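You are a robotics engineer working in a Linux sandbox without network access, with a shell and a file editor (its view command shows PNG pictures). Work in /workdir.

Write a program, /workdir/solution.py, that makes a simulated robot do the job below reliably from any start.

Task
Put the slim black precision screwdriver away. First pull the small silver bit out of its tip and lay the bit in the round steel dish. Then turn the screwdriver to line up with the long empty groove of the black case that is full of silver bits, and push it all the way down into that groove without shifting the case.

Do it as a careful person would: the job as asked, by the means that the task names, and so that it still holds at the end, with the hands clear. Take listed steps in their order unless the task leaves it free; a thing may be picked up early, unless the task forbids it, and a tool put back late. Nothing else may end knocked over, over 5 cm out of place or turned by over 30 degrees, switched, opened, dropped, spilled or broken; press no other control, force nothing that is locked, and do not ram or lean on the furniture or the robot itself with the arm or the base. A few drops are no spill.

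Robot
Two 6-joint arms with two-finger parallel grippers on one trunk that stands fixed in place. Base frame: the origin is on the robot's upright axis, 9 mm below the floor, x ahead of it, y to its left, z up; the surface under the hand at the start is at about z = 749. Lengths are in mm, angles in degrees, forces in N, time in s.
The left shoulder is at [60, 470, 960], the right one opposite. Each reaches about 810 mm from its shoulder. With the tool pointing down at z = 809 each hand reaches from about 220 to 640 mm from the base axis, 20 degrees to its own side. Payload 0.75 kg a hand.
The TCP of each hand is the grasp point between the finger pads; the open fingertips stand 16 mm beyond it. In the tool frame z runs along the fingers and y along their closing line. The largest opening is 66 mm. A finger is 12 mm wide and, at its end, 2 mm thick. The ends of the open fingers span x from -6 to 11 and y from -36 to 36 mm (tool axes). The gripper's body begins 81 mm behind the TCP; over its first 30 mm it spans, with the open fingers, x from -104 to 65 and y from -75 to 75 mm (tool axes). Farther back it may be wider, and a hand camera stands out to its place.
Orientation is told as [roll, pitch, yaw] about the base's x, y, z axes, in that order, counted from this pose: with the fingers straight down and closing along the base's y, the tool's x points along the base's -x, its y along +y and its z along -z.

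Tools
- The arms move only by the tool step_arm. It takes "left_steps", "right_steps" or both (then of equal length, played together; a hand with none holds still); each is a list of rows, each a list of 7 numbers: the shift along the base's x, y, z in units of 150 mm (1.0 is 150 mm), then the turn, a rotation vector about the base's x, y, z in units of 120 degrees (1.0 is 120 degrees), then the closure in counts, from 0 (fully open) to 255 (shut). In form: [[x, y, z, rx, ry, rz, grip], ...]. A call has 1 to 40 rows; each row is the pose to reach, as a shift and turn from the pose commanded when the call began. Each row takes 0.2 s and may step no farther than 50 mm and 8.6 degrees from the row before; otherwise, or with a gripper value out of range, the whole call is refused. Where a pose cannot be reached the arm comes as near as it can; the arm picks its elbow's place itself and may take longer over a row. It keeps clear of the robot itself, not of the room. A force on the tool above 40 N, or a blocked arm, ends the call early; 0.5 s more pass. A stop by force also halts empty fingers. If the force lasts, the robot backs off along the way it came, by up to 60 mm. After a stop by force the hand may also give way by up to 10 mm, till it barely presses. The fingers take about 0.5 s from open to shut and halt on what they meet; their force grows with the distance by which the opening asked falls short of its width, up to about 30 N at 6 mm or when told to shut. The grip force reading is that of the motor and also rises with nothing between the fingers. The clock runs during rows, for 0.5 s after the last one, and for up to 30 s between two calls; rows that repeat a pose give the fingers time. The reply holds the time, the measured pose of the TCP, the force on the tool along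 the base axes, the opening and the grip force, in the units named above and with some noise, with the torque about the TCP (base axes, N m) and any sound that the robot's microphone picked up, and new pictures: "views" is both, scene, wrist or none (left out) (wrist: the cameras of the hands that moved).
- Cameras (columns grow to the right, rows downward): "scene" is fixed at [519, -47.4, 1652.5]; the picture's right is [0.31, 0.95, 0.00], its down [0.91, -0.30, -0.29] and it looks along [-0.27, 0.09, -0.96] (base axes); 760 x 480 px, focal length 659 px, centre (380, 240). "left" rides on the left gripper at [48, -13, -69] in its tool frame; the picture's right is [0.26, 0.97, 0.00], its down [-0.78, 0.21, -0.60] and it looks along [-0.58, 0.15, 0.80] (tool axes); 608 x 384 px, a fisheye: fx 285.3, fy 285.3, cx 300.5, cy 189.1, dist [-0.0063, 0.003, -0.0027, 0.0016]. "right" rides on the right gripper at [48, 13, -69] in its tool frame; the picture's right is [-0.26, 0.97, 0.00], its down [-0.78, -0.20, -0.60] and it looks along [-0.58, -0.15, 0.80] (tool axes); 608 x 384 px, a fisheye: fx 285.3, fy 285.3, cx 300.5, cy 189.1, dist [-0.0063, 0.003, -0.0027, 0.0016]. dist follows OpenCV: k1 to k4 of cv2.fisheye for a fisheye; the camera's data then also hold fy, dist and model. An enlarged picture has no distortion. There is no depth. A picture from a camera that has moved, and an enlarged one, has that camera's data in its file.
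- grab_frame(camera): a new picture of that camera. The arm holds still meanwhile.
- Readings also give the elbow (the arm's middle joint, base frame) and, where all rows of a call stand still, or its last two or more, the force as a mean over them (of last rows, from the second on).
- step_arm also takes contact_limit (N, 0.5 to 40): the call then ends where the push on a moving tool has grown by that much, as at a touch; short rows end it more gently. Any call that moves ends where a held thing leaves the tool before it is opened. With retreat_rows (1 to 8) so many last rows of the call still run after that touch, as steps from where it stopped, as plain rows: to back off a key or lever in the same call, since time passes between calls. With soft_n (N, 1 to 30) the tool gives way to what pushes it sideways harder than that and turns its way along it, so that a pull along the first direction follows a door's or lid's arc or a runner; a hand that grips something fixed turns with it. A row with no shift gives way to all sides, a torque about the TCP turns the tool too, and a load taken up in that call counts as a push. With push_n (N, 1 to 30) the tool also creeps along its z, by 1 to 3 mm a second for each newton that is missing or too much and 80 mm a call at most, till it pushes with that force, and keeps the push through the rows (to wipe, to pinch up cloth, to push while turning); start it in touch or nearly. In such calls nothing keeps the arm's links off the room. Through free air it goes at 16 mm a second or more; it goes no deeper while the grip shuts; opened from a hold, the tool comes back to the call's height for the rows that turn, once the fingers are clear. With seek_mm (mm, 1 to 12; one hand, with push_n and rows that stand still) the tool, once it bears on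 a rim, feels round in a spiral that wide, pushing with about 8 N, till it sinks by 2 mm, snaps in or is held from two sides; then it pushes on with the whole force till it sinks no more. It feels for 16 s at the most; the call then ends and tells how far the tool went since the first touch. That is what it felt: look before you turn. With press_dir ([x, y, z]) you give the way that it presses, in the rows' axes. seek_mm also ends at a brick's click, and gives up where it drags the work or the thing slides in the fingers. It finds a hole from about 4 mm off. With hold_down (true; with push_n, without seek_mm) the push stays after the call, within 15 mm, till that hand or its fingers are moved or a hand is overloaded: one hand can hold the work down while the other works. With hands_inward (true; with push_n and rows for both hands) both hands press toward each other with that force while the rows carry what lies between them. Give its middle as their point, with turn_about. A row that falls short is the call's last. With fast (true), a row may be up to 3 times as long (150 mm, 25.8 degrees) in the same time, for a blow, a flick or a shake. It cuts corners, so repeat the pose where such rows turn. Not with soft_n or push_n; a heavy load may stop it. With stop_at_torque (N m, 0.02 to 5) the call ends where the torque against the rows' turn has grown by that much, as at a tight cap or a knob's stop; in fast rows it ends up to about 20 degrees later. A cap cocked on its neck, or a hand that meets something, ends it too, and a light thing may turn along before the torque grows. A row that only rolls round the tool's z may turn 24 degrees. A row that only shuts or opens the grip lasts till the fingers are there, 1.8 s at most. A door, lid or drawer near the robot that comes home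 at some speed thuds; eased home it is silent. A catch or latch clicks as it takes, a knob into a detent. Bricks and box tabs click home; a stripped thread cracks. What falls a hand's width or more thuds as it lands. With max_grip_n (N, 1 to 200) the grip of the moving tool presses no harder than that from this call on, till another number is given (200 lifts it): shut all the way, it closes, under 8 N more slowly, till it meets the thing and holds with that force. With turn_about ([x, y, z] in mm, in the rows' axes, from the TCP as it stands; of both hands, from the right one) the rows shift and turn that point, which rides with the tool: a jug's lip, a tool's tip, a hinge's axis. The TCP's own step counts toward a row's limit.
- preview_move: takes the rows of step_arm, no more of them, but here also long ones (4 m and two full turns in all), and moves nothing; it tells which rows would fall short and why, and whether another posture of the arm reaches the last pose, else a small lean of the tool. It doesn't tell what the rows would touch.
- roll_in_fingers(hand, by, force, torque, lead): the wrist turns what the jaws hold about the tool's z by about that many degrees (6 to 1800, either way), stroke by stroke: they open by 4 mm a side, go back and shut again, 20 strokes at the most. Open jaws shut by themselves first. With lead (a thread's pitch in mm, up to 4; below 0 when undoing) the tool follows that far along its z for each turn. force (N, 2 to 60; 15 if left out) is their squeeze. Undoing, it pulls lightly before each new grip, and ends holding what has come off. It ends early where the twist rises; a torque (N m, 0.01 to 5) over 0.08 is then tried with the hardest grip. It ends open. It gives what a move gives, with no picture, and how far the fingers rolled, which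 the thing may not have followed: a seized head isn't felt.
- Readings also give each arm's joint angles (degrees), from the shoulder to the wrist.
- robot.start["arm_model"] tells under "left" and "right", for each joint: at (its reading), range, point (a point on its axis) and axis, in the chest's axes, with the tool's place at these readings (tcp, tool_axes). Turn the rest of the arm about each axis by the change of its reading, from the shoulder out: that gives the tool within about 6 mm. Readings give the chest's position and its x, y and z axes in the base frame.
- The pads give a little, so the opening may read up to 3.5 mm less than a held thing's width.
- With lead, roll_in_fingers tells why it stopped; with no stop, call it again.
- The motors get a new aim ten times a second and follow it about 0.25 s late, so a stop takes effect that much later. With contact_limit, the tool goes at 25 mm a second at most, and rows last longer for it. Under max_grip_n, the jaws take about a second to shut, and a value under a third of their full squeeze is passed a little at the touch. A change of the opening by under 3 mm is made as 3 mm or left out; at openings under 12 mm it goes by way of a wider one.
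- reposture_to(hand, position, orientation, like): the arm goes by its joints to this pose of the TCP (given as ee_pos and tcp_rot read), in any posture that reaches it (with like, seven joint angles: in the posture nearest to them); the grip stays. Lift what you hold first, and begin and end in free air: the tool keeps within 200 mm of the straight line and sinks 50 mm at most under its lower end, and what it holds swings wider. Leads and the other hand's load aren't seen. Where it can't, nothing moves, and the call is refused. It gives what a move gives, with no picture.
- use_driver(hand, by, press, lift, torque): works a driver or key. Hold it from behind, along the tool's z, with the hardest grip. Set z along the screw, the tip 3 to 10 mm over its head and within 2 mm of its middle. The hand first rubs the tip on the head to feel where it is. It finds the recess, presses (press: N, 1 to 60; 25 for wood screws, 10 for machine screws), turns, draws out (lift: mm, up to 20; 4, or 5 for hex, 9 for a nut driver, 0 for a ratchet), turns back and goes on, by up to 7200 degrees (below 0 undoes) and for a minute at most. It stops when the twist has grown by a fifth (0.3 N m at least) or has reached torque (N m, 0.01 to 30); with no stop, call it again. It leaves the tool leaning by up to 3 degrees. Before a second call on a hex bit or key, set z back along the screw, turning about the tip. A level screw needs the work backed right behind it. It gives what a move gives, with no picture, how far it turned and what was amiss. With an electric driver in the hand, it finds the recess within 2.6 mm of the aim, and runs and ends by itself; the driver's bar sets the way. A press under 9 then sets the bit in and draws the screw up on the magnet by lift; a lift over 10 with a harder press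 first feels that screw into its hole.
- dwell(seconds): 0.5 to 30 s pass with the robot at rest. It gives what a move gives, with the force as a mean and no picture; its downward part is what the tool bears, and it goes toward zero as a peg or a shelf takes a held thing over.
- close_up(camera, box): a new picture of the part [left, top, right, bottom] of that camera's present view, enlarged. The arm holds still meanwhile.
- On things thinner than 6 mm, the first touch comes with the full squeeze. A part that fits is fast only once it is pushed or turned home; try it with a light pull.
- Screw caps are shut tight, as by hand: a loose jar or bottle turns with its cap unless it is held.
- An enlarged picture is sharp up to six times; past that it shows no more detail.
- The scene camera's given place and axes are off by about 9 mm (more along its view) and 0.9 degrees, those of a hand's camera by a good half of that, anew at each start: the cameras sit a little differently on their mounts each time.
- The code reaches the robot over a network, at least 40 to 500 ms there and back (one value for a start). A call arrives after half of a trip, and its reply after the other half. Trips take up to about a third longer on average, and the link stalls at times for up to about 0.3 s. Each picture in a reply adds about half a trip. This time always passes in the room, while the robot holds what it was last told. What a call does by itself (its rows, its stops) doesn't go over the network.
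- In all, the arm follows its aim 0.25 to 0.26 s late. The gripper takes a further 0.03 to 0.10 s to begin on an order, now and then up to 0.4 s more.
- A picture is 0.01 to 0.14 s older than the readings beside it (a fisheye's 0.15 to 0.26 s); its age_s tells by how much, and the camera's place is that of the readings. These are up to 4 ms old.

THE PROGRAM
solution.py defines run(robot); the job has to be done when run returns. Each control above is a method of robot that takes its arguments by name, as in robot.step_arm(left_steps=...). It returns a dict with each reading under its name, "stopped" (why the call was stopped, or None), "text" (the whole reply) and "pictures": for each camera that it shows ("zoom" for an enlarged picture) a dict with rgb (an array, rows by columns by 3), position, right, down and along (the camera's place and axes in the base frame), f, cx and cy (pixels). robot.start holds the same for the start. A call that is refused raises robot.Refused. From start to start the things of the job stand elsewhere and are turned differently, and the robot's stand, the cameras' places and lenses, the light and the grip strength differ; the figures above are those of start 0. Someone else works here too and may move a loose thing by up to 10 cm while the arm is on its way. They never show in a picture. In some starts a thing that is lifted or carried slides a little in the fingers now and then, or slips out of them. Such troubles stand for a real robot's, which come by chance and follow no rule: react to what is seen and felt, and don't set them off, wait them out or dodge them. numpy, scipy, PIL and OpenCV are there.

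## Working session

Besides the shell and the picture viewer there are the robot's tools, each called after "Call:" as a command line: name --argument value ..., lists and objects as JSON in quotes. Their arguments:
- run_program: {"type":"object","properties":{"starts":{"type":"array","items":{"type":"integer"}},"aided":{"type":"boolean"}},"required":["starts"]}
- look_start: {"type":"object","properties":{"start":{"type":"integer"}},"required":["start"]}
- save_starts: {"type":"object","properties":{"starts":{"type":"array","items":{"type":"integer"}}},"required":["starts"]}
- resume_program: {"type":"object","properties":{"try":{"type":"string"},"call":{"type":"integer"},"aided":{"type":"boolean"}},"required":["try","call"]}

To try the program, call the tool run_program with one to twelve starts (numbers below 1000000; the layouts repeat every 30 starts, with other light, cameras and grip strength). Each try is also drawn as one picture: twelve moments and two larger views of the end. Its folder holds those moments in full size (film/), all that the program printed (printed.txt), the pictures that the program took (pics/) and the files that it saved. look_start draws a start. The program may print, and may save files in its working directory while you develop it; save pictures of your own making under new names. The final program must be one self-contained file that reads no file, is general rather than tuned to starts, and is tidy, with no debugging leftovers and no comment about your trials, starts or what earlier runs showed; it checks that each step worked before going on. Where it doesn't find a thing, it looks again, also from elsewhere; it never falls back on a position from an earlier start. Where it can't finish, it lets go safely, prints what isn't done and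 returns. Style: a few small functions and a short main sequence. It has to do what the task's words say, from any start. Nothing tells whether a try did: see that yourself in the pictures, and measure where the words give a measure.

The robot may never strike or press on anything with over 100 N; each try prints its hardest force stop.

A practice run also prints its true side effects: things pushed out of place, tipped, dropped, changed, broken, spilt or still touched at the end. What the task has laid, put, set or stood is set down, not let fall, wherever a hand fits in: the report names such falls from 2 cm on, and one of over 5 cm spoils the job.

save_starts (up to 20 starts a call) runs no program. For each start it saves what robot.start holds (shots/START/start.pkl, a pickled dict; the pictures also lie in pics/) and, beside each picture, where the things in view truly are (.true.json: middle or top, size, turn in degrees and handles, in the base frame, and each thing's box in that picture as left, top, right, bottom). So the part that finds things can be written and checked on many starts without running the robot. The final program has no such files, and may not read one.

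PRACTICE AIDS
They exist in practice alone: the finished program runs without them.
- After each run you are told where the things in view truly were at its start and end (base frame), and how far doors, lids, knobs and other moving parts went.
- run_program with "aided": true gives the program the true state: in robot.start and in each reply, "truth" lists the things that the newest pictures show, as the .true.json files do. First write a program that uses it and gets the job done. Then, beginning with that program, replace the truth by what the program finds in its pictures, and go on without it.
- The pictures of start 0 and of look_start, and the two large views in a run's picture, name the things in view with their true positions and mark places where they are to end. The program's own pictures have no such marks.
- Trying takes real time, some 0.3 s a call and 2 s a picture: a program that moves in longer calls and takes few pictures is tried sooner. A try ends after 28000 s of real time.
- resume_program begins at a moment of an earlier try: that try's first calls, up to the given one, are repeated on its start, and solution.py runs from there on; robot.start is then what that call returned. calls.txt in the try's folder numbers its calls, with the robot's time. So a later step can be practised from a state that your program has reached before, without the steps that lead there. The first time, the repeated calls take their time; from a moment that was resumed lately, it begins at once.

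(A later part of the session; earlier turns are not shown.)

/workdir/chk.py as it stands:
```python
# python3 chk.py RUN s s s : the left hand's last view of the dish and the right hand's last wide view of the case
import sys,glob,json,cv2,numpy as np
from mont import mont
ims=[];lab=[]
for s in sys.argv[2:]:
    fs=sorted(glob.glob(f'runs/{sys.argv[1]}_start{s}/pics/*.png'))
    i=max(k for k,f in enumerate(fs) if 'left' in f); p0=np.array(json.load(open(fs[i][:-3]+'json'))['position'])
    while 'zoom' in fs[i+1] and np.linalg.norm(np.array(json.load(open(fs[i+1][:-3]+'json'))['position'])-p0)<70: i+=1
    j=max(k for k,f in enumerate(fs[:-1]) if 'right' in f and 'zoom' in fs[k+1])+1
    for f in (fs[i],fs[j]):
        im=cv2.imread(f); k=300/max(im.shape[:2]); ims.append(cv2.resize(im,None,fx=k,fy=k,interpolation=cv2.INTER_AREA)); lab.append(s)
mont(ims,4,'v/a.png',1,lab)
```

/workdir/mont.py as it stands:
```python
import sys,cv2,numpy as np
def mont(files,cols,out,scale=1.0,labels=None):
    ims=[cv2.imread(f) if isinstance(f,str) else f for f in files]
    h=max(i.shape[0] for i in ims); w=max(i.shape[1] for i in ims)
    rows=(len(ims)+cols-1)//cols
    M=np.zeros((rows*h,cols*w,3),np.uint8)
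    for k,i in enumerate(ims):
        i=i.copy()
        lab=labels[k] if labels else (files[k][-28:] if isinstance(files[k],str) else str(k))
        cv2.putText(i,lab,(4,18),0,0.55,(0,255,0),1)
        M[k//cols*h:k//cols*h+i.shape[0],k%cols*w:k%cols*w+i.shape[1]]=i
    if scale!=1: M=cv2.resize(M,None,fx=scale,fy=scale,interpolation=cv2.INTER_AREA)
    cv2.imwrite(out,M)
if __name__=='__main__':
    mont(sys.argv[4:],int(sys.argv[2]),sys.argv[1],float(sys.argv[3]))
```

View /workdir/v/a.png

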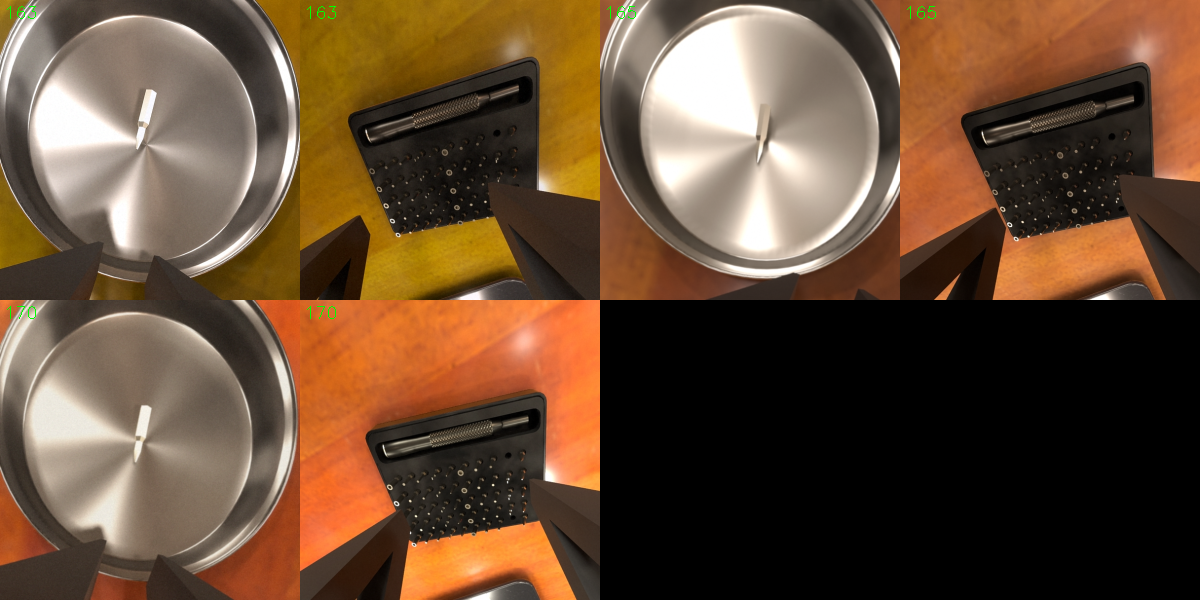

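Call:
run_program --starts '[173,174,175,176,177,178,179,180,181,182]'

```text
start 173: the program ran to its end; ended at 253 s after 186 calls; force stops 0; side effects: none; picture: runs/063_start173/film.png
truly, at the start (base frame, mm): precision screwdriver middle [460.0, 119.0, 741.0], turned 10.0 degrees; steel parts dish middle [461.0, 325.0, 749.0], turned 162.0 degrees; bit case groove top [379.0, -34.0, 742.0], turned 170.0 degrees; nut socket bit middle [391.0, -88.0, 756.0], turned 170.0 degrees; thick hex bit middle [393.0, -78.0, 756.0], turned 170.0 degrees; nut socket bit middle [405.0, -91.0, 756.0], turned 170.0 degrees; thin hex bit middle [395.0, -67.0, 756.0], turned 170.0 degrees; flat-tip bit middle [397.0, -56.0, 756.0], turned 170.0 degrees; thick hex bit middle [407.0, -80.0, 756.0], turned 170.0 degrees; nut socket bit middle [400.0, -35.0, 756.0], turned 170.0 degrees; pointed bit middle [399.0, -45.0, 756.0], turned 170.0 degrees; nut socket bit middle [419.0, -93.0, 756.0], turned 170.0 degrees; thin hex bit middle [409.0, -69.0, 756.0], turned 170.0 degrees; flat-tip bit middle [411.0, -59.0, 756.0], turned 170.0 degrees; thick hex bit middle [421.0, -83.0, 756.0], turned 170.0 degrees; nut socket bit middle [415.0, -37.0, 756.0], turned 170.0 degrees
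truly, at the end (base frame, mm): precision screwdriver middle [379.0, -35.0, 748.0], turned 80.0 degrees; steel parts dish middle [460.0, 325.0, 749.0], turned 162.0 degrees; bit case groove top [379.0, -33.0, 742.0], turned 170.0 degrees; motor driver board middle [531.0, 487.0, 740.0], turned 5.0 degrees; cross-head bit middle [467.0, 321.0, 750.0], turned 7.0 degrees; soldering iron stand middle [568.0, 580.0, 758.0], turned 5.0 degrees; charger start button middle [635.0, 400.0, 762.0], slid to -0.0 (shut 0.0, open 2.0); battery charger middle [646.0, 431.0, 750.0], turned 5.0 degrees
truly, parts that move: charger start button slides from 0 (shut) to 2 (open) mm: -0 at the start, -0 to -0 on the way, -0 at the end; checker test button slides from 0 (shut) to 2 (open) mm: -0 at the start, -0 to -0 on the way, -0 at the end

start 174: the program ran to its end; ended at 306 s after 219 calls; force stops 0; side effects: none; picture: runs/063_start174/film.png
truly, at the start (base frame, mm): precision screwdriver middle [442.0, 73.0, 750.0], turned 6.0 degrees; steel parts dish middle [296.0, 285.0, 759.0], turned 133.0 degrees; bit case groove top [349.0, -74.0, 751.0], turned 166.0 degrees; checker test button middle [578.0, 184.0, 772.0], slid to -0.0 (shut 0.0, open 2.0); pointed bit middle [381.0, -34.0, 765.0], turned 166.0 degrees; pointed bit middle [395.0, -38.0, 765.0], turned 166.0 degrees; pointed bit middle [409.0, -41.0, 765.0], turned 166.0 degrees; nut socket bit middle [357.0, -129.0, 765.0], turned 166.0 degrees; nut socket bit middle [371.0, -133.0, 765.0], turned 166.0 degrees; flat-tip bit middle [393.0, -48.0, 765.0], turned 166.0 degrees; pointed bit middle [423.0, -45.0, 765.0], turned 166.0 degrees; nut socket bit middle [385.0,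 -136.0, 765.0], turned 166.0 degrees; thick hex bit middle [360.0, -118.0, 765.0], turned 166.0 degrees; flat-tip bit middle [407.0, -52.0, 765.0], turned 166.0 degrees; battery checker middle [592.0, 214.0, 760.0], turned 1.0 degrees; thin hex bit middle [376.0, -55.0, 765.0], turned 166.0 degrees
truly, at the end (base frame, mm): precision screwdriver middle [350.0, -74.0, 757.0], turned 75.0 degrees; steel parts dish middle [294.0, 286.0, 759.0], turned 133.0 degrees; bit case groove top [350.0, -73.0, 751.0], turned 165.0 degrees; cross-head bit middle [295.0, 290.0, 760.0], turned -5.0 degrees; motor driver board middle [540.0, 434.0, 750.0], turned 1.0 degrees; solder reel middle [552.0, 630.0, 756.0], turned 21.0 degrees; soldering iron stand middle [584.0, 524.0, 768.0], turned 1.0 degrees; soldering iron middle [616.0, 524.0, 779.0], turned 4.0 degrees; pliers middle [616.0, -518.0, 752.0], turned 101.0 degrees; nut socket bit middle [357.0, -129.0, 765.0], turned 166.0 degrees; nut socket bit middle [371.0, -132.0, 765.0], turned 166.0 degrees; nut socket bit middle [385.0, -136.0, 765.0], turned 166.0 degrees; nut socket bit middle [399.0, -140.0, 765.0], turned 166.0 degrees; nut socket bit middle [413.0, -143.0, 765.0], turned 166.0 degrees
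truly, parts that move: checker test button slides from 0 (shut) to 2 (open) mm: -0 at the start, -0 to -0 on the way, -0 at the end; charger start button slides from 0 (shut) to 2 (open) mm: -0 at the start, -0 to -0 on the way, -0 at the end
lay_bit: the left arm was stopped: stopped in row 5 (left hand): the held thing left the tool; the commanded pose is now the measured one

start 175: the program ran to its end; ended at 287 s after 210 calls; force stops 0; side effects: none; picture: runs/063_start175/film.png
truly, at the start (base frame, mm): precision screwdriver middle [504.0, -41.0, 754.0], turned 0.0 degrees; steel parts dish middle [372.0, 215.0, 763.0], turned -76.0 degrees; bit case groove top [397.0, -177.0, 755.0], turned 159.0 degrees; nut socket bit middle [453.0, -253.0, 769.0], turned 160.0 degrees; nut socket bit middle [439.0, -248.0, 769.0], turned 160.0 degrees; nut socket bit middle [426.0, -243.0, 769.0], turned 160.0 degrees; thick hex bit middle [457.0, -243.0, 769.0], turned 160.0 degrees; thick hex bit middle [443.0, -238.0, 769.0], turned 160.0 degrees; nut socket bit middle [412.0, -238.0, 769.0], turned 160.0 degrees; thin hex bit middle [461.0, -233.0, 769.0], turned 160.0 degrees; thick hex bit middle [430.0, -233.0, 769.0], turned 160.0 degrees; thin hex bit middle [447.0, -228.0, 769.0], turned 160.0 degrees; nut socket bit middle [399.0, -233.0, 769.0], turned 160.0 degrees; thick hex bit middle [416.0, -228.0, 769.0], turned 160.0 degrees; flat-tip bit middle [464.0, -223.0, 769.0], turned 160.0 degrees; thin hex bit middle [433.0, -223.0, 769.0], turned 160.0 degrees
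truly, at the end (base frame, mm): precision screwdriver middle [397.0, -178.0, 761.0], turned -21.0 degrees; steel parts dish middle [372.0, 215.0, 763.0], turned -76.0 degrees; bit case groove top [397.0, -177.0, 755.0], turned 159.0 degrees; nut socket bit middle [399.0, -233.0, 769.0], turned 160.0 degrees; nut socket bit middle [412.0, -238.0, 769.0], turned 160.0 degrees; nut socket bit middle [426.0, -243.0, 769.0], turned 160.0 degrees; nut socket bit middle [440.0, -248.0, 769.0], turned 160.0 degrees; nut socket bit middle [453.0, -253.0, 769.0], turned 160.0 degrees; thick hex bit middle [416.0, -228.0, 769.0], turned 160.0 degrees; cross-head bit middle [373.0, 210.0, 764.0], turned -6.0 degrees; thick hex bit middle [430.0, -233.0, 769.0], turned 160.0 degrees; thick hex bit middle [443.0, -238.0, 769.0], turned 160.0 degrees; thin hex bit middle [406.0, -212.0, 769.0], turned 160.0 degrees; thick hex bit middle [457.0, -243.0, 769.0], turned 160.0 degrees; thin hex bit middle [420.0, -218.0, 769.0], turned 160.0 degrees; thin hex bit middle [434.0, -223.0, 769.0], turned 160.0 degrees
truly, parts that move: checker test button slides from 0 (shut) to 2 (open) mm: -0 at the start, -0 to -0 on the way, -0 at the end; kitchen scale tare button slides from 0 (shut) to 2 (open) mm: -0 at the start, -0 to -0 on the way, -0 at the end
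pull_bit: the right arm was stopped: stopped in row 4 (right hand): the held thing left the tool; the commanded pose is now the measured one

start 176: the program ran to its end; ended at 259 s after 181 calls; force stops 0; side effects: none; picture: runs/063_start176/film.png
truly, at the start (base frame, mm): precision screwdriver middle [478.0, 96.0, 749.0], turned 11.0 degrees; steel parts dish middle [393.0, 336.0, 757.0], turned 156.0 degrees; bit case groove top [400.0, -59.0, 750.0], turned 171.0 degrees; nut socket bit middle [413.0, -113.0, 764.0], turned 171.0 degrees; thick hex bit middle [414.0, -102.0, 764.0], turned 171.0 degrees; nut socket bit middle [427.0, -115.0, 764.0], turned 171.0 degrees; thin hex bit middle [416.0, -91.0, 764.0], turned 171.0 degrees; thick hex bit middle [429.0, -105.0, 764.0], turned 171.0 degrees; flat-tip bit middle [418.0, -81.0, 764.0], turned 171.0 degrees; nut socket bit middle [441.0, -118.0, 764.0], turned 171.0 degrees; thin hex bit middle [430.0, -94.0, 764.0], turned 171.0 degrees; pointed bit middle [420.0, -70.0, 764.0], turned 171.0 degrees; nut socket bit middle [421.0, -59.0, 764.0], turned 171.0 degrees; thick hex bit middle [443.0, -107.0, 764.0], turned 171.0 degrees; flat-tip bit middle [432.0, -83.0, 764.0], turned 171.0 degrees; nut socket bit middle [456.0, -120.0, 764.0], turned 171.0 degrees
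truly, at the end (base frame, mm): precision screwdriver middle [402.0, -58.0, 756.0], turned 80.0 degrees; steel parts dish middle [393.0, 335.0, 757.0], turned 156.0 degrees; bit case groove top [400.0, -59.0, 750.0], turned 171.0 degrees; cross-head bit middle [393.0, 334.0, 758.0], turned -174.0 degrees; motor driver board middle [542.0, 464.0, 749.0], turned 6.0 degrees; brass tip cleaner middle [500.0, 721.0, 755.0], turned 6.0 degrees; solder reel middle [536.0, 660.0, 755.0], turned 26.0 degrees; soldering iron stand middle [578.0, 559.0, 766.0], turned 6.0 degrees; soldering iron middle [609.0, 562.0, 778.0], turned 10.0 degrees; solder wick spool middle [570.0, 726.0, 746.0], turned -124.0 degrees
truly, parts that move: checker test button slides from 0 (shut) to 2 (open) mm: -0 at the start, -0 to -0 on the way, -0 at the end; charger start button slides from 0 (shut) to 2 (open) mm: -0 at the start, -0 to -0 on the way, -0 at the end
pull_bit: the left arm was stopped: stopped in row 7 (left hand): the held thing left the tool; the commanded pose is now the measured one

start 177: the program ran to its end; ended at 254 s after 180 calls; force stops 0; side effects: none; picture: runs/063_start177/film.png
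truly, at the start (base frame, mm): precision screwdriver middle [539.0, 15.0, 750.0], turned 1.0 degrees; steel parts dish middle [531.0, 288.0, 759.0], turned -127.0 degrees; bit case groove top [437.0, -124.0, 751.0], turned 162.0 degrees; nut socket bit middle [454.0, -185.0, 765.0], turned 162.0 degrees; nut socket bit middle [468.0, -189.0, 765.0], turned 162.0 degrees; nut socket bit middle [440.0, -180.0, 765.0], turned 162.0 degrees; thick hex bit middle [458.0, -174.0, 765.0], turned 162.0 degrees; thick hex bit middle [471.0, -179.0, 765.0], turned 162.0 degrees; thick hex bit middle [444.0, -170.0, 765.0], turned 162.0 degrees; thin hex bit middle [447.0, -159.0, 765.0], turned 162.0 degrees; pointed bit middle [454.0, -139.0, 765.0], turned 162.0 degrees; bit case middle [471.0, -136.0, 754.0], turned 162.0 degrees; kitchen scale tare button middle [627.0, -270.0, 763.0], slid to -0.0 (shut 0.0, open 2.0); kitchen scale middle [716.0, -220.0, 753.0], turned -93.0 degrees; checker test button middle [683.0, 117.0, 772.0], slid to -0.0 (shut 0.0, open 2.0); battery checker middle [698.0, 146.0, 759.0], turned -3.0 degrees
truly, at the end (base frame, mm): precision screwdriver middle [438.0, -123.0, 757.0], turned 72.0 degrees; steel parts dish middle [529.0, 288.0, 759.0], turned -127.0 degrees; bit case groove top [437.0, -124.0, 751.0], turned 162.0 degrees; cross-head bit middle [528.0, 286.0, 760.0], turned 6.0 degrees; nut socket bit middle [468.0, -189.0, 765.0], turned 162.0 degrees; nut socket bit middle [482.0, -194.0, 765.0], turned 162.0 degrees; nut socket bit middle [496.0, -198.0, 765.0], turned 162.0 degrees; thick hex bit middle [458.0, -174.0, 765.0], turned 162.0 degrees; thick hex bit middle [471.0, -179.0, 765.0], turned 162.0 degrees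; thick hex bit middle [485.0, -183.0, 765.0], turned 162.0 degrees; thin hex bit middle [447.0, -159.0, 765.0], turned 162.0 degrees
truly, parts that move: kitchen scale tare button slides from 0 (shut) to 2 (open) mm: -0 at the start, -0 to -0 on the way, -0 at the end; checker test button slides from 0 (shut) to 2 (open) mm: -0 at the start, -0 to -0 on the way, -0 at the end; charger start button slides from 0 (shut) to 2 (open) mm: -0 at the start, -0 to -0 on the way, -0 at the end

start 178: the program ran to its end; ended at 299 s after 190 calls; force stops 0; side effects: none; picture: runs/063_start178/film.png
truly, at the start (base frame, mm): precision screwdriver middle [526.0, 90.0, 740.0], turned 6.0 degrees; steel parts dish middle [382.0, 365.0, 748.0], turned -175.0 degrees; bit case groove top [436.0, -58.0, 741.0], turned 166.0 degrees; nut socket bit middle [443.0, -113.0, 755.0], turned 166.0 degrees; nut socket bit middle [457.0, -117.0, 755.0], turned 166.0 degrees; nut socket bit middle [472.0, -120.0, 755.0], turned 166.0 degrees; nut socket bit middle [486.0, -124.0, 755.0], turned 166.0 degrees; nut socket bit middle [457.0, -60.0, 755.0], turned 166.0 degrees; nut socket bit middle [471.0, -64.0, 755.0], turned 166.0 degrees; bit case middle [470.0, -67.0, 743.0], turned 166.0 degrees; kitchen scale tare button middle [637.0, -188.0, 753.0], slid to -0.0 (shut 0.0, open 2.0); kitchen scale middle [722.0, -132.0, 743.0], turned -89.0 degrees; checker test button middle [661.0, 202.0, 761.0], slid to -0.0 (shut 0.0, open 2.0)
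truly, at the end (base frame, mm): precision screwdriver middle [435.0, -58.0, 747.0], turned 166.0 degrees; steel parts dish middle [381.0, 365.0, 748.0], turned -175.0 degrees; bit case groove top [436.0, -58.0, 741.0], turned 166.0 degrees; cross-head bit middle [382.0, 360.0, 749.0], turned 8.0 degrees; motor driver board middle [621.0, 451.0, 739.0], turned 1.0 degrees
truly, parts that move: kitchen scale tare button slides from 0 (shut) to 2 (open) mm: -0 at the start, -0 to -0 on the way, -0 at the end; checker test button slides from 0 (shut) to 2 (open) mm: -0 at the start, -0 to -0 on the way, -0 at the end; charger start button slides from 0 (shut) to 2 (open) mm: -0 at the start, -0 to -0 on the way, -0 at the end

start 179: the program ran to its end; ended at 189 s after 136 calls; force stops 0; side effects: none; picture: runs/063_start179/film.png
truly, at the start (base frame, mm): precision screwdriver middle [457.0, 27.0, 749.0], turned 1.0 degrees; steel parts dish middle [442.0, 161.0, 758.0], turned -22.0 degrees; bit case groove top [355.0, -112.0, 750.0], turned 162.0 degrees; nut socket bit middle [400.0, -182.0, 764.0], turned 162.0 degrees; nut socket bit middle [386.0, -177.0, 764.0], turned 162.0 degrees; nut socket bit middle [414.0, -186.0, 764.0], turned 162.0 degrees; nut socket bit middle [372.0, -173.0, 764.0], turned 162.0 degrees; nut socket bit middle [359.0, -168.0, 764.0], turned 162.0 degrees; thick hex bit middle [403.0, -171.0, 764.0], turned 162.0 degrees; thick hex bit middle [390.0, -167.0, 764.0], turned 162.0 degrees; thick hex bit middle [417.0, -176.0, 764.0], turned 162.0 degrees; thick hex bit middle [376.0, -162.0, 764.0], turned 162.0 degrees; thick hex bit middle [362.0, -158.0, 764.0], turned 162.0 degrees; thin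 hex bit middle [407.0, -161.0, 764.0], turned 162.0 degrees; thin hex bit middle [393.0, -156.0, 764.0], turned 162.0 degrees; thin hex bit middle [421.0, -166.0, 764.0], turned 162.0 degrees
truly, at the end (base frame, mm): precision screwdriver middle [355.0, -113.0, 757.0], turned 162.0 degrees; steel parts dish middle [442.0, 161.0, 758.0], turned -22.0 degrees; bit case groove top [355.0, -112.0, 750.0], turned 162.0 degrees; nut socket bit middle [359.0, -168.0, 764.0], turned 162.0 degrees; nut socket bit middle [373.0, -172.0, 764.0], turned 162.0 degrees; nut socket bit middle [386.0, -177.0, 764.0], turned 162.0 degrees; nut socket bit middle [400.0, -182.0, 764.0], turned 162.0 degrees; nut socket bit middle [414.0, -186.0, 764.0], turned 162.0 degrees; motor driver board middle [579.0, 381.0, 748.0], turned -3.0 degrees; pliers middle [591.0, -574.0, 751.0], turned 97.0 degrees; thick hex bit middle [376.0, -162.0, 764.0], turned 162.0 degrees; thick hex bit middle [390.0, -167.0, 764.0], turned 162.0 degrees; thick hex bit middle [404.0, -171.0, 764.0], turned 162.0 degrees; thick hex bit middle [417.0, -176.0, 764.0], turned 162.0 degrees; thin hex bit middle [379.0, -152.0, 764.0], turned 162.0 degrees; thin hex bit middle [366.0, -147.0, 764.0], turned 162.0 degrees
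truly, parts that move: charger start button slides from 0 (shut) to 2 (open) mm: -0 at the start, -0 to -0 on the way, -0 at the end; checker test button slides from 0 (shut) to 2 (open) mm: -0 at the start, -0 to -0 on the way, -0 at the end

start 180: the program ran to its end; ended at 270 s after 192 calls; force stops 0; side effects: none; picture: runs/063_start180/film.png
truly, at the start (base frame, mm): precision screwdriver middle [449.0, 29.0, 755.0], turned 7.0 degrees; steel parts dish middle [446.0, 133.0, 764.0], turned 165.0 degrees; bit case groove top [362.0, -120.0, 756.0], turned 168.0 degrees; nut socket bit middle [371.0, -175.0, 770.0], turned 168.0 degrees; nut socket bit middle [386.0, -178.0, 770.0], turned 168.0 degrees; nut socket bit middle [400.0, -181.0, 770.0], turned 168.0 degrees; nut socket bit middle [414.0, -184.0, 770.0], turned 168.0 degrees; thick hex bit middle [374.0, -164.0, 770.0], turned 168.0 degrees; thick hex bit middle [388.0, -167.0, 770.0], turned 168.0 degrees; thick hex bit middle [402.0, -170.0, 770.0], turned 168.0 degrees; nut socket bit middle [428.0, -187.0, 770.0], turned 168.0 degrees; thin hex bit middle [376.0, -154.0, 770.0], turned 168.0 degrees; thin hex bit middle [390.0, -157.0, 770.0], turned 168.0 degrees; thick hex bit middle [416.0, -174.0, 770.0], turned 168.0 degrees; thin hex bit middle [404.0, -160.0, 770.0], turned 168.0 degrees; flat-tip bit middle [378.0, -143.0, 770.0], turned 168.0 degrees
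truly, at the end (base frame, mm): precision screwdriver middle [362.0, -118.0, 762.0], turned 78.0 degrees; steel parts dish middle [446.0, 133.0, 764.0], turned 165.0 degrees; bit case groove top [362.0, -120.0, 756.0], turned 168.0 degrees; soldering iron stand middle [575.0, 486.0, 772.0], turned 3.0 degrees; nut socket bit middle [371.0, -175.0, 770.0], turned 168.0 degrees; nut socket bit middle [386.0, -178.0, 770.0], turned 168.0 degrees; nut socket bit middle [400.0, -181.0, 770.0], turned 168.0 degrees; nut socket bit middle [414.0, -184.0, 770.0], turned 168.0 degrees; nut socket bit middle [428.0, -187.0, 770.0], turned 168.0 degrees; thick hex bit middle [374.0, -164.0, 770.0], turned 168.0 degrees; thick hex bit middle [388.0, -167.0, 770.0], turned 168.0 degrees; thick hex bit middle [402.0, -170.0, 770.0], turned 168.0 degrees; thick hex bit middle [416.0, -173.0, 770.0], turned 168.0 degrees; thin hex bit middle [376.0, -153.0, 770.0], turned 168.0 degrees; thick hex bit middle [430.0, -176.0, 770.0], turned 168.0 degrees; thin hex bit middle [390.0, -156.0, 770.0], turned 168.0 degrees
truly, parts that move: checker test button slides from 0 (shut) to 2 (open) mm: -0 at the start, -0 to -0 on the way, -0 at the end; charger start button slides from 0 (shut) to 2 (open) mm: -0 at the start, -0 to -0 on the way, -0 at the end

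start 181: the program ran to its end; ended at 275 s after 195 calls; force stops 0; side effects: none; picture: runs/063_start181/film.png
truly, at the start (base frame, mm): precision screwdriver middle [478.0, 7.0, 744.0], turned 3.0 degrees; steel parts dish middle [342.0, 250.0, 752.0], turned 93.0 degrees; bit case groove top [380.0, -135.0, 744.0], turned 163.0 degrees; nut socket bit middle [440.0, -208.0, 758.0], turned 163.0 degrees; nut socket bit middle [427.0, -204.0, 758.0], turned 163.0 degrees; thick hex bit middle [444.0, -197.0, 758.0], turned 163.0 degrees; nut socket bit middle [413.0, -199.0, 758.0], turned 163.0 degrees; thick hex bit middle [430.0, -193.0, 758.0], turned 163.0 degrees; thin hex bit middle [447.0, -187.0, 758.0], turned 163.0 degrees; nut socket bit middle [399.0, -195.0, 758.0], turned 163.0 degrees; thick hex bit middle [416.0, -189.0, 758.0], turned 163.0 degrees; thin hex bit middle [433.0, -183.0, 758.0], turned 163.0 degrees; flat-tip bit middle [450.0, -177.0, 758.0], turned 163.0 degrees; nut socket bit middle [385.0, -191.0, 758.0], turned 163.0 degrees; thin hex bit middle [419.0, -179.0, 758.0], turned 163.0 degrees; thick hex bit middle [402.0, -185.0, 758.0], turned 163.0 degrees
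truly, at the end (base frame, mm): precision screwdriver middle [381.0, -137.0, 751.0], turned -17.0 degrees; steel parts dish middle [342.0, 250.0, 752.0], turned 93.0 degrees; bit case groove top [380.0, -135.0, 744.0], turned 163.0 degrees; cross-head bit middle [343.0, 248.0, 753.0], turned -6.0 degrees; nut socket bit middle [385.0, -191.0, 758.0], turned 163.0 degrees; nut socket bit middle [399.0, -195.0, 758.0], turned 163.0 degrees; nut socket bit middle [413.0, -199.0, 758.0], turned 163.0 degrees; nut socket bit middle [427.0, -203.0, 758.0], turned 163.0 degrees; nut socket bit middle [441.0, -208.0, 758.0], turned 163.0 degrees; thick hex bit middle [402.0, -185.0, 758.0], turned 163.0 degrees; thick hex bit middle [416.0, -189.0, 758.0], turned 163.0 degrees; thick hex bit middle [430.0, -193.0, 758.0], turned 163.0 degrees; thick hex bit middle [444.0, -197.0, 758.0], turned 163.0 degrees; thin hex bit middle [392.0, -170.0, 758.0], turned 163.0 degrees; thin hex bit middle [405.0, -174.0, 758.0], turned 163.0 degrees; thin hex bit middle [419.0, -178.0, 758.0], turned 163.0 degrees
truly, parts that move: charger start button slides from 0 (shut) to 2 (open) mm: -0 at the start, -0 to -0 on the way, -0 at the end; checker test button slides from 0 (shut) to 2 (open) mm: -0 at the start, -0 to -0 on the way, -0 at the end; kitchen scale tare button slides from 0 (shut) to 2 (open) mm: -0 at the start, -0 to -0 on the way, -0 at the end
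pull_bit: the right arm was stopped: stopped in row 4 (right hand): the held thing left the tool; the commanded pose is now the measured one

start 182: the program ran to its end; ended at 319 s after 182 calls; force stops 0; side effects: none; picture: runs/063_start182/film.png
truly, at the start (base frame, mm): precision screwdriver middle [467.0, 92.0, 748.0], turned 10.0 degrees; steel parts dish middle [420.0, 387.0, 757.0], turned 12.0 degrees; bit case groove top [386.0, -60.0, 749.0], turned 170.0 degrees; nut socket bit middle [397.0, -115.0, 763.0], turned 170.0 degrees; thick hex bit middle [399.0, -104.0, 763.0], turned 170.0 degrees; nut socket bit middle [411.0, -118.0, 763.0], turned 170.0 degrees; thick hex bit middle [413.0, -107.0, 763.0], turned 170.0 degrees; nut socket bit middle [407.0, -61.0, 763.0], turned 170.0 degrees; nut socket bit middle [426.0, -120.0, 763.0], turned 170.0 degrees; nut socket bit middle [421.0, -64.0, 763.0], turned 170.0 degrees; thick hex bit middle [428.0, -109.0, 763.0], turned 170.0 degrees; nut socket bit middle [440.0, -123.0, 763.0], turned 170.0 degrees; bit case middle [421.0, -67.0, 752.0], turned 170.0 degrees; kitchen scale tare button middle [595.0, -178.0, 761.0], slid to -0.0 (shut 0.0, open 2.0); battery checker middle [606.0, 245.0, 758.0], turned 5.0 degrees; spare chassis middle [609.0, 69.0, 751.0], turned 5.0 degrees
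truly, at the end (base frame, mm): precision screwdriver middle [387.0, -60.0, 755.0], turned 79.0 degrees; steel parts dish middle [419.0, 387.0, 757.0], turned 13.0 degrees; bit case groove top [386.0, -60.0, 749.0], turned 170.0 degrees; cross-head bit middle [421.0, 386.0, 758.0], turned 18.0 degrees; motor driver board middle [537.0, 460.0, 747.0], turned 5.0 degrees; brass tip cleaner middle [500.0, 718.0, 754.0], turned -175.0 degrees; soldering iron stand middle [575.0, 553.0, 766.0], turned 5.0 degrees; solder reel middle [535.0, 656.0, 753.0], turned 25.0 degrees; soldering iron middle [606.0, 556.0, 777.0], turned 8.0 degrees; charger start button middle [641.0, 373.0, 770.0], slid to -0.0 (shut 0.0, open 2.0)
truly, parts that move: kitchen scale tare button slides from 0 (shut) to 2 (open) mm: -0 at the start, -0 to -0 on the way, -0 at the end; charger start button slides from 0 (shut) to 2 (open) mm: -0 at the start, -0 to -0 on the way, -0 at the end
```

```bash
cd /workdir && cmp solution.py final_v6.py && echo same && python3 chk.py 063 179 180 && ls -la v/a.png
```

```text
same
-rw-r--r-- 1 agent agent 536133 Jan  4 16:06 v/a.png
```

View /workdir/v/a.png

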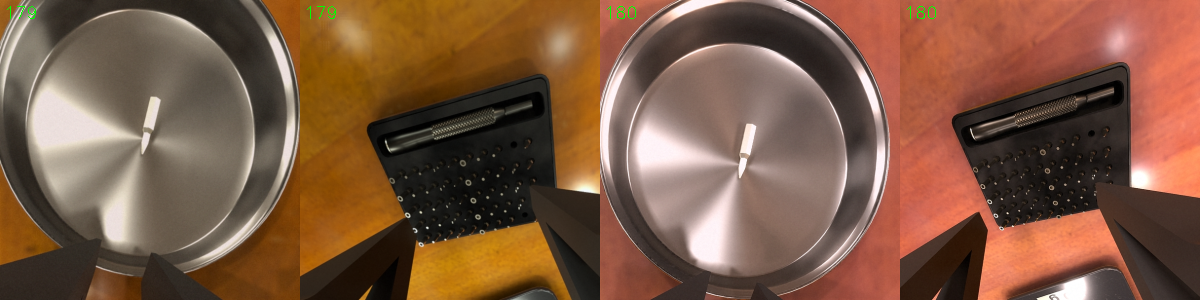

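```bash
cd /workdir && cat chk.py && ls -d */ | head -30 && python3 -m py_compile solution.py && grep -nE "truth|pickle|open\(|imwrite|\.save\(" solution.py; wc -l solution.py; tail -70 solution.py
```

```text
# python3 chk.py RUN s s s : the left hand's last view of the dish and the right hand's last wide view of the case
import sys,glob,json,cv2,numpy as np
from mont import mont
ims=[];lab=[]
for s in sys.argv[2:]:
    fs=sorted(glob.glob(f'runs/{sys.argv[1]}_start{s}/pics/*.png'))
    i=max(k for k,f in enumerate(fs) if 'left' in f); p0=np.array(json.load(open(fs[i][:-3]+'json'))['position'])
    while 'zoom' in fs[i+1] and np.linalg.norm(np.array(json.load(open(fs[i+1][:-3]+'json'))['position'])-p0)<70: i+=1
    j=max(k for k,f in enumerate(fs[:-1]) if 'right' in f and 'zoom' in fs[k+1])+1
    for f in (fs[i],fs[j]):
        im=cv2.imread(f); k=300/max(im.shape[:2]); ims.append(cv2.resize(im,None,fx=k,fy=k,interpolation=cv2.INTER_AREA)); lab.append(s)
mont(ims,4,'v/a.png',1,lab)
pics/
runs/
shots/
start0/
v/
1291 solution.py
    right.grip(50)
    case, groove = sight(job, right, CASE, OVER_CASE), shift(GROOVE_X, 0, CASE_HEIGHT)
    push = groove @ pitched(min((0, 10, 20), key=lambda lean: right.strain(case @ groove @ pitched(lean)) + lean))
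    case = approach(right, CASE, case, [shift(z=height) @ push for height in (45, 22)])
    right.touch_down(case @ push, 15, 21)
    touched = right.T
    if not -5 < (inv(case) @ touched - push)[2, 3] < 10.5:
        job.laid = False
        raise Trouble('the screwdriver is not in the groove')
    right.move(right.lowered(touched, 13), 4, touching=True)
    stands_out = (inv(case) @ right.T - push)[2, 3]
    right.move(right.lowered(touched, -4), 4, touching=True)
    if stands_out > 3.5:
        for offset in (15, -15):
            push_by_case(job, pushes_into_groove(offset))
        raise Trouble('an end of the screwdriver lay on the rim')


# ---------------------------------------------------------------- the main sequence

def recover(job):
    """After a step went wrong: notes what has left the hands and lifts them clear."""
    reply = job.robot.dwell(seconds=1)
    for hand in job.hands:
        hand.read(reply)
        if hand is job.left and hand.closure == 255 and hand.held is None:
            job.bit_last = hand.T
        if hand.closure == 255 and not hand.loaded:
            hand.held = None
            hand.grip(4)
        with suppress(Trouble):
            rise(hand)


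def persist(step, job, tries):
    """Repeats a step till it works; tells whether it did."""
    for _ in range(tries):
        try:
            step(job)
            return True
        except (Trouble, job.robot.Refused, ValueError, cv2.error) as trouble:
            print(f'{step.__name__}: {trouble}')
            recover(job)
    return False


def clear_hands(job):
    """Sets down whatever the hands still hold and takes them aside."""
    for hand in reversed(job.hands):
        with suppress(Trouble, job.robot.Refused):
            if hand.held is not None:
                put_down(job, hand)
            elif hand.loaded:
                place = shift(job.spot[0], job.spot[1] + 40, hand.table) @ pitched(0)
                hand.move(moved(place, 70 * UP))
                hand.touch_down(place, 18, 30)
                hand.grip(14)
            park(hand)


def run(robot):
    job = Job(robot)
    steps = [(measure_fingers, 3, 'measure the fingertips'), (look_around, 3, 'find the things'),
             (pull_bit, 16, 'pull the bit out'), (lay_bit, 10, 'lay the bit in the dish'),
             (stow_driver, 20, 'push the screwdriver into the groove')]
    while steps and persist(steps[0][0], job, steps[0][1]):
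        steps.pop(0)
    clear_hands(job)
    if steps:
        print('Not done: ' + '; '.join(words for _, _, words in steps))
```

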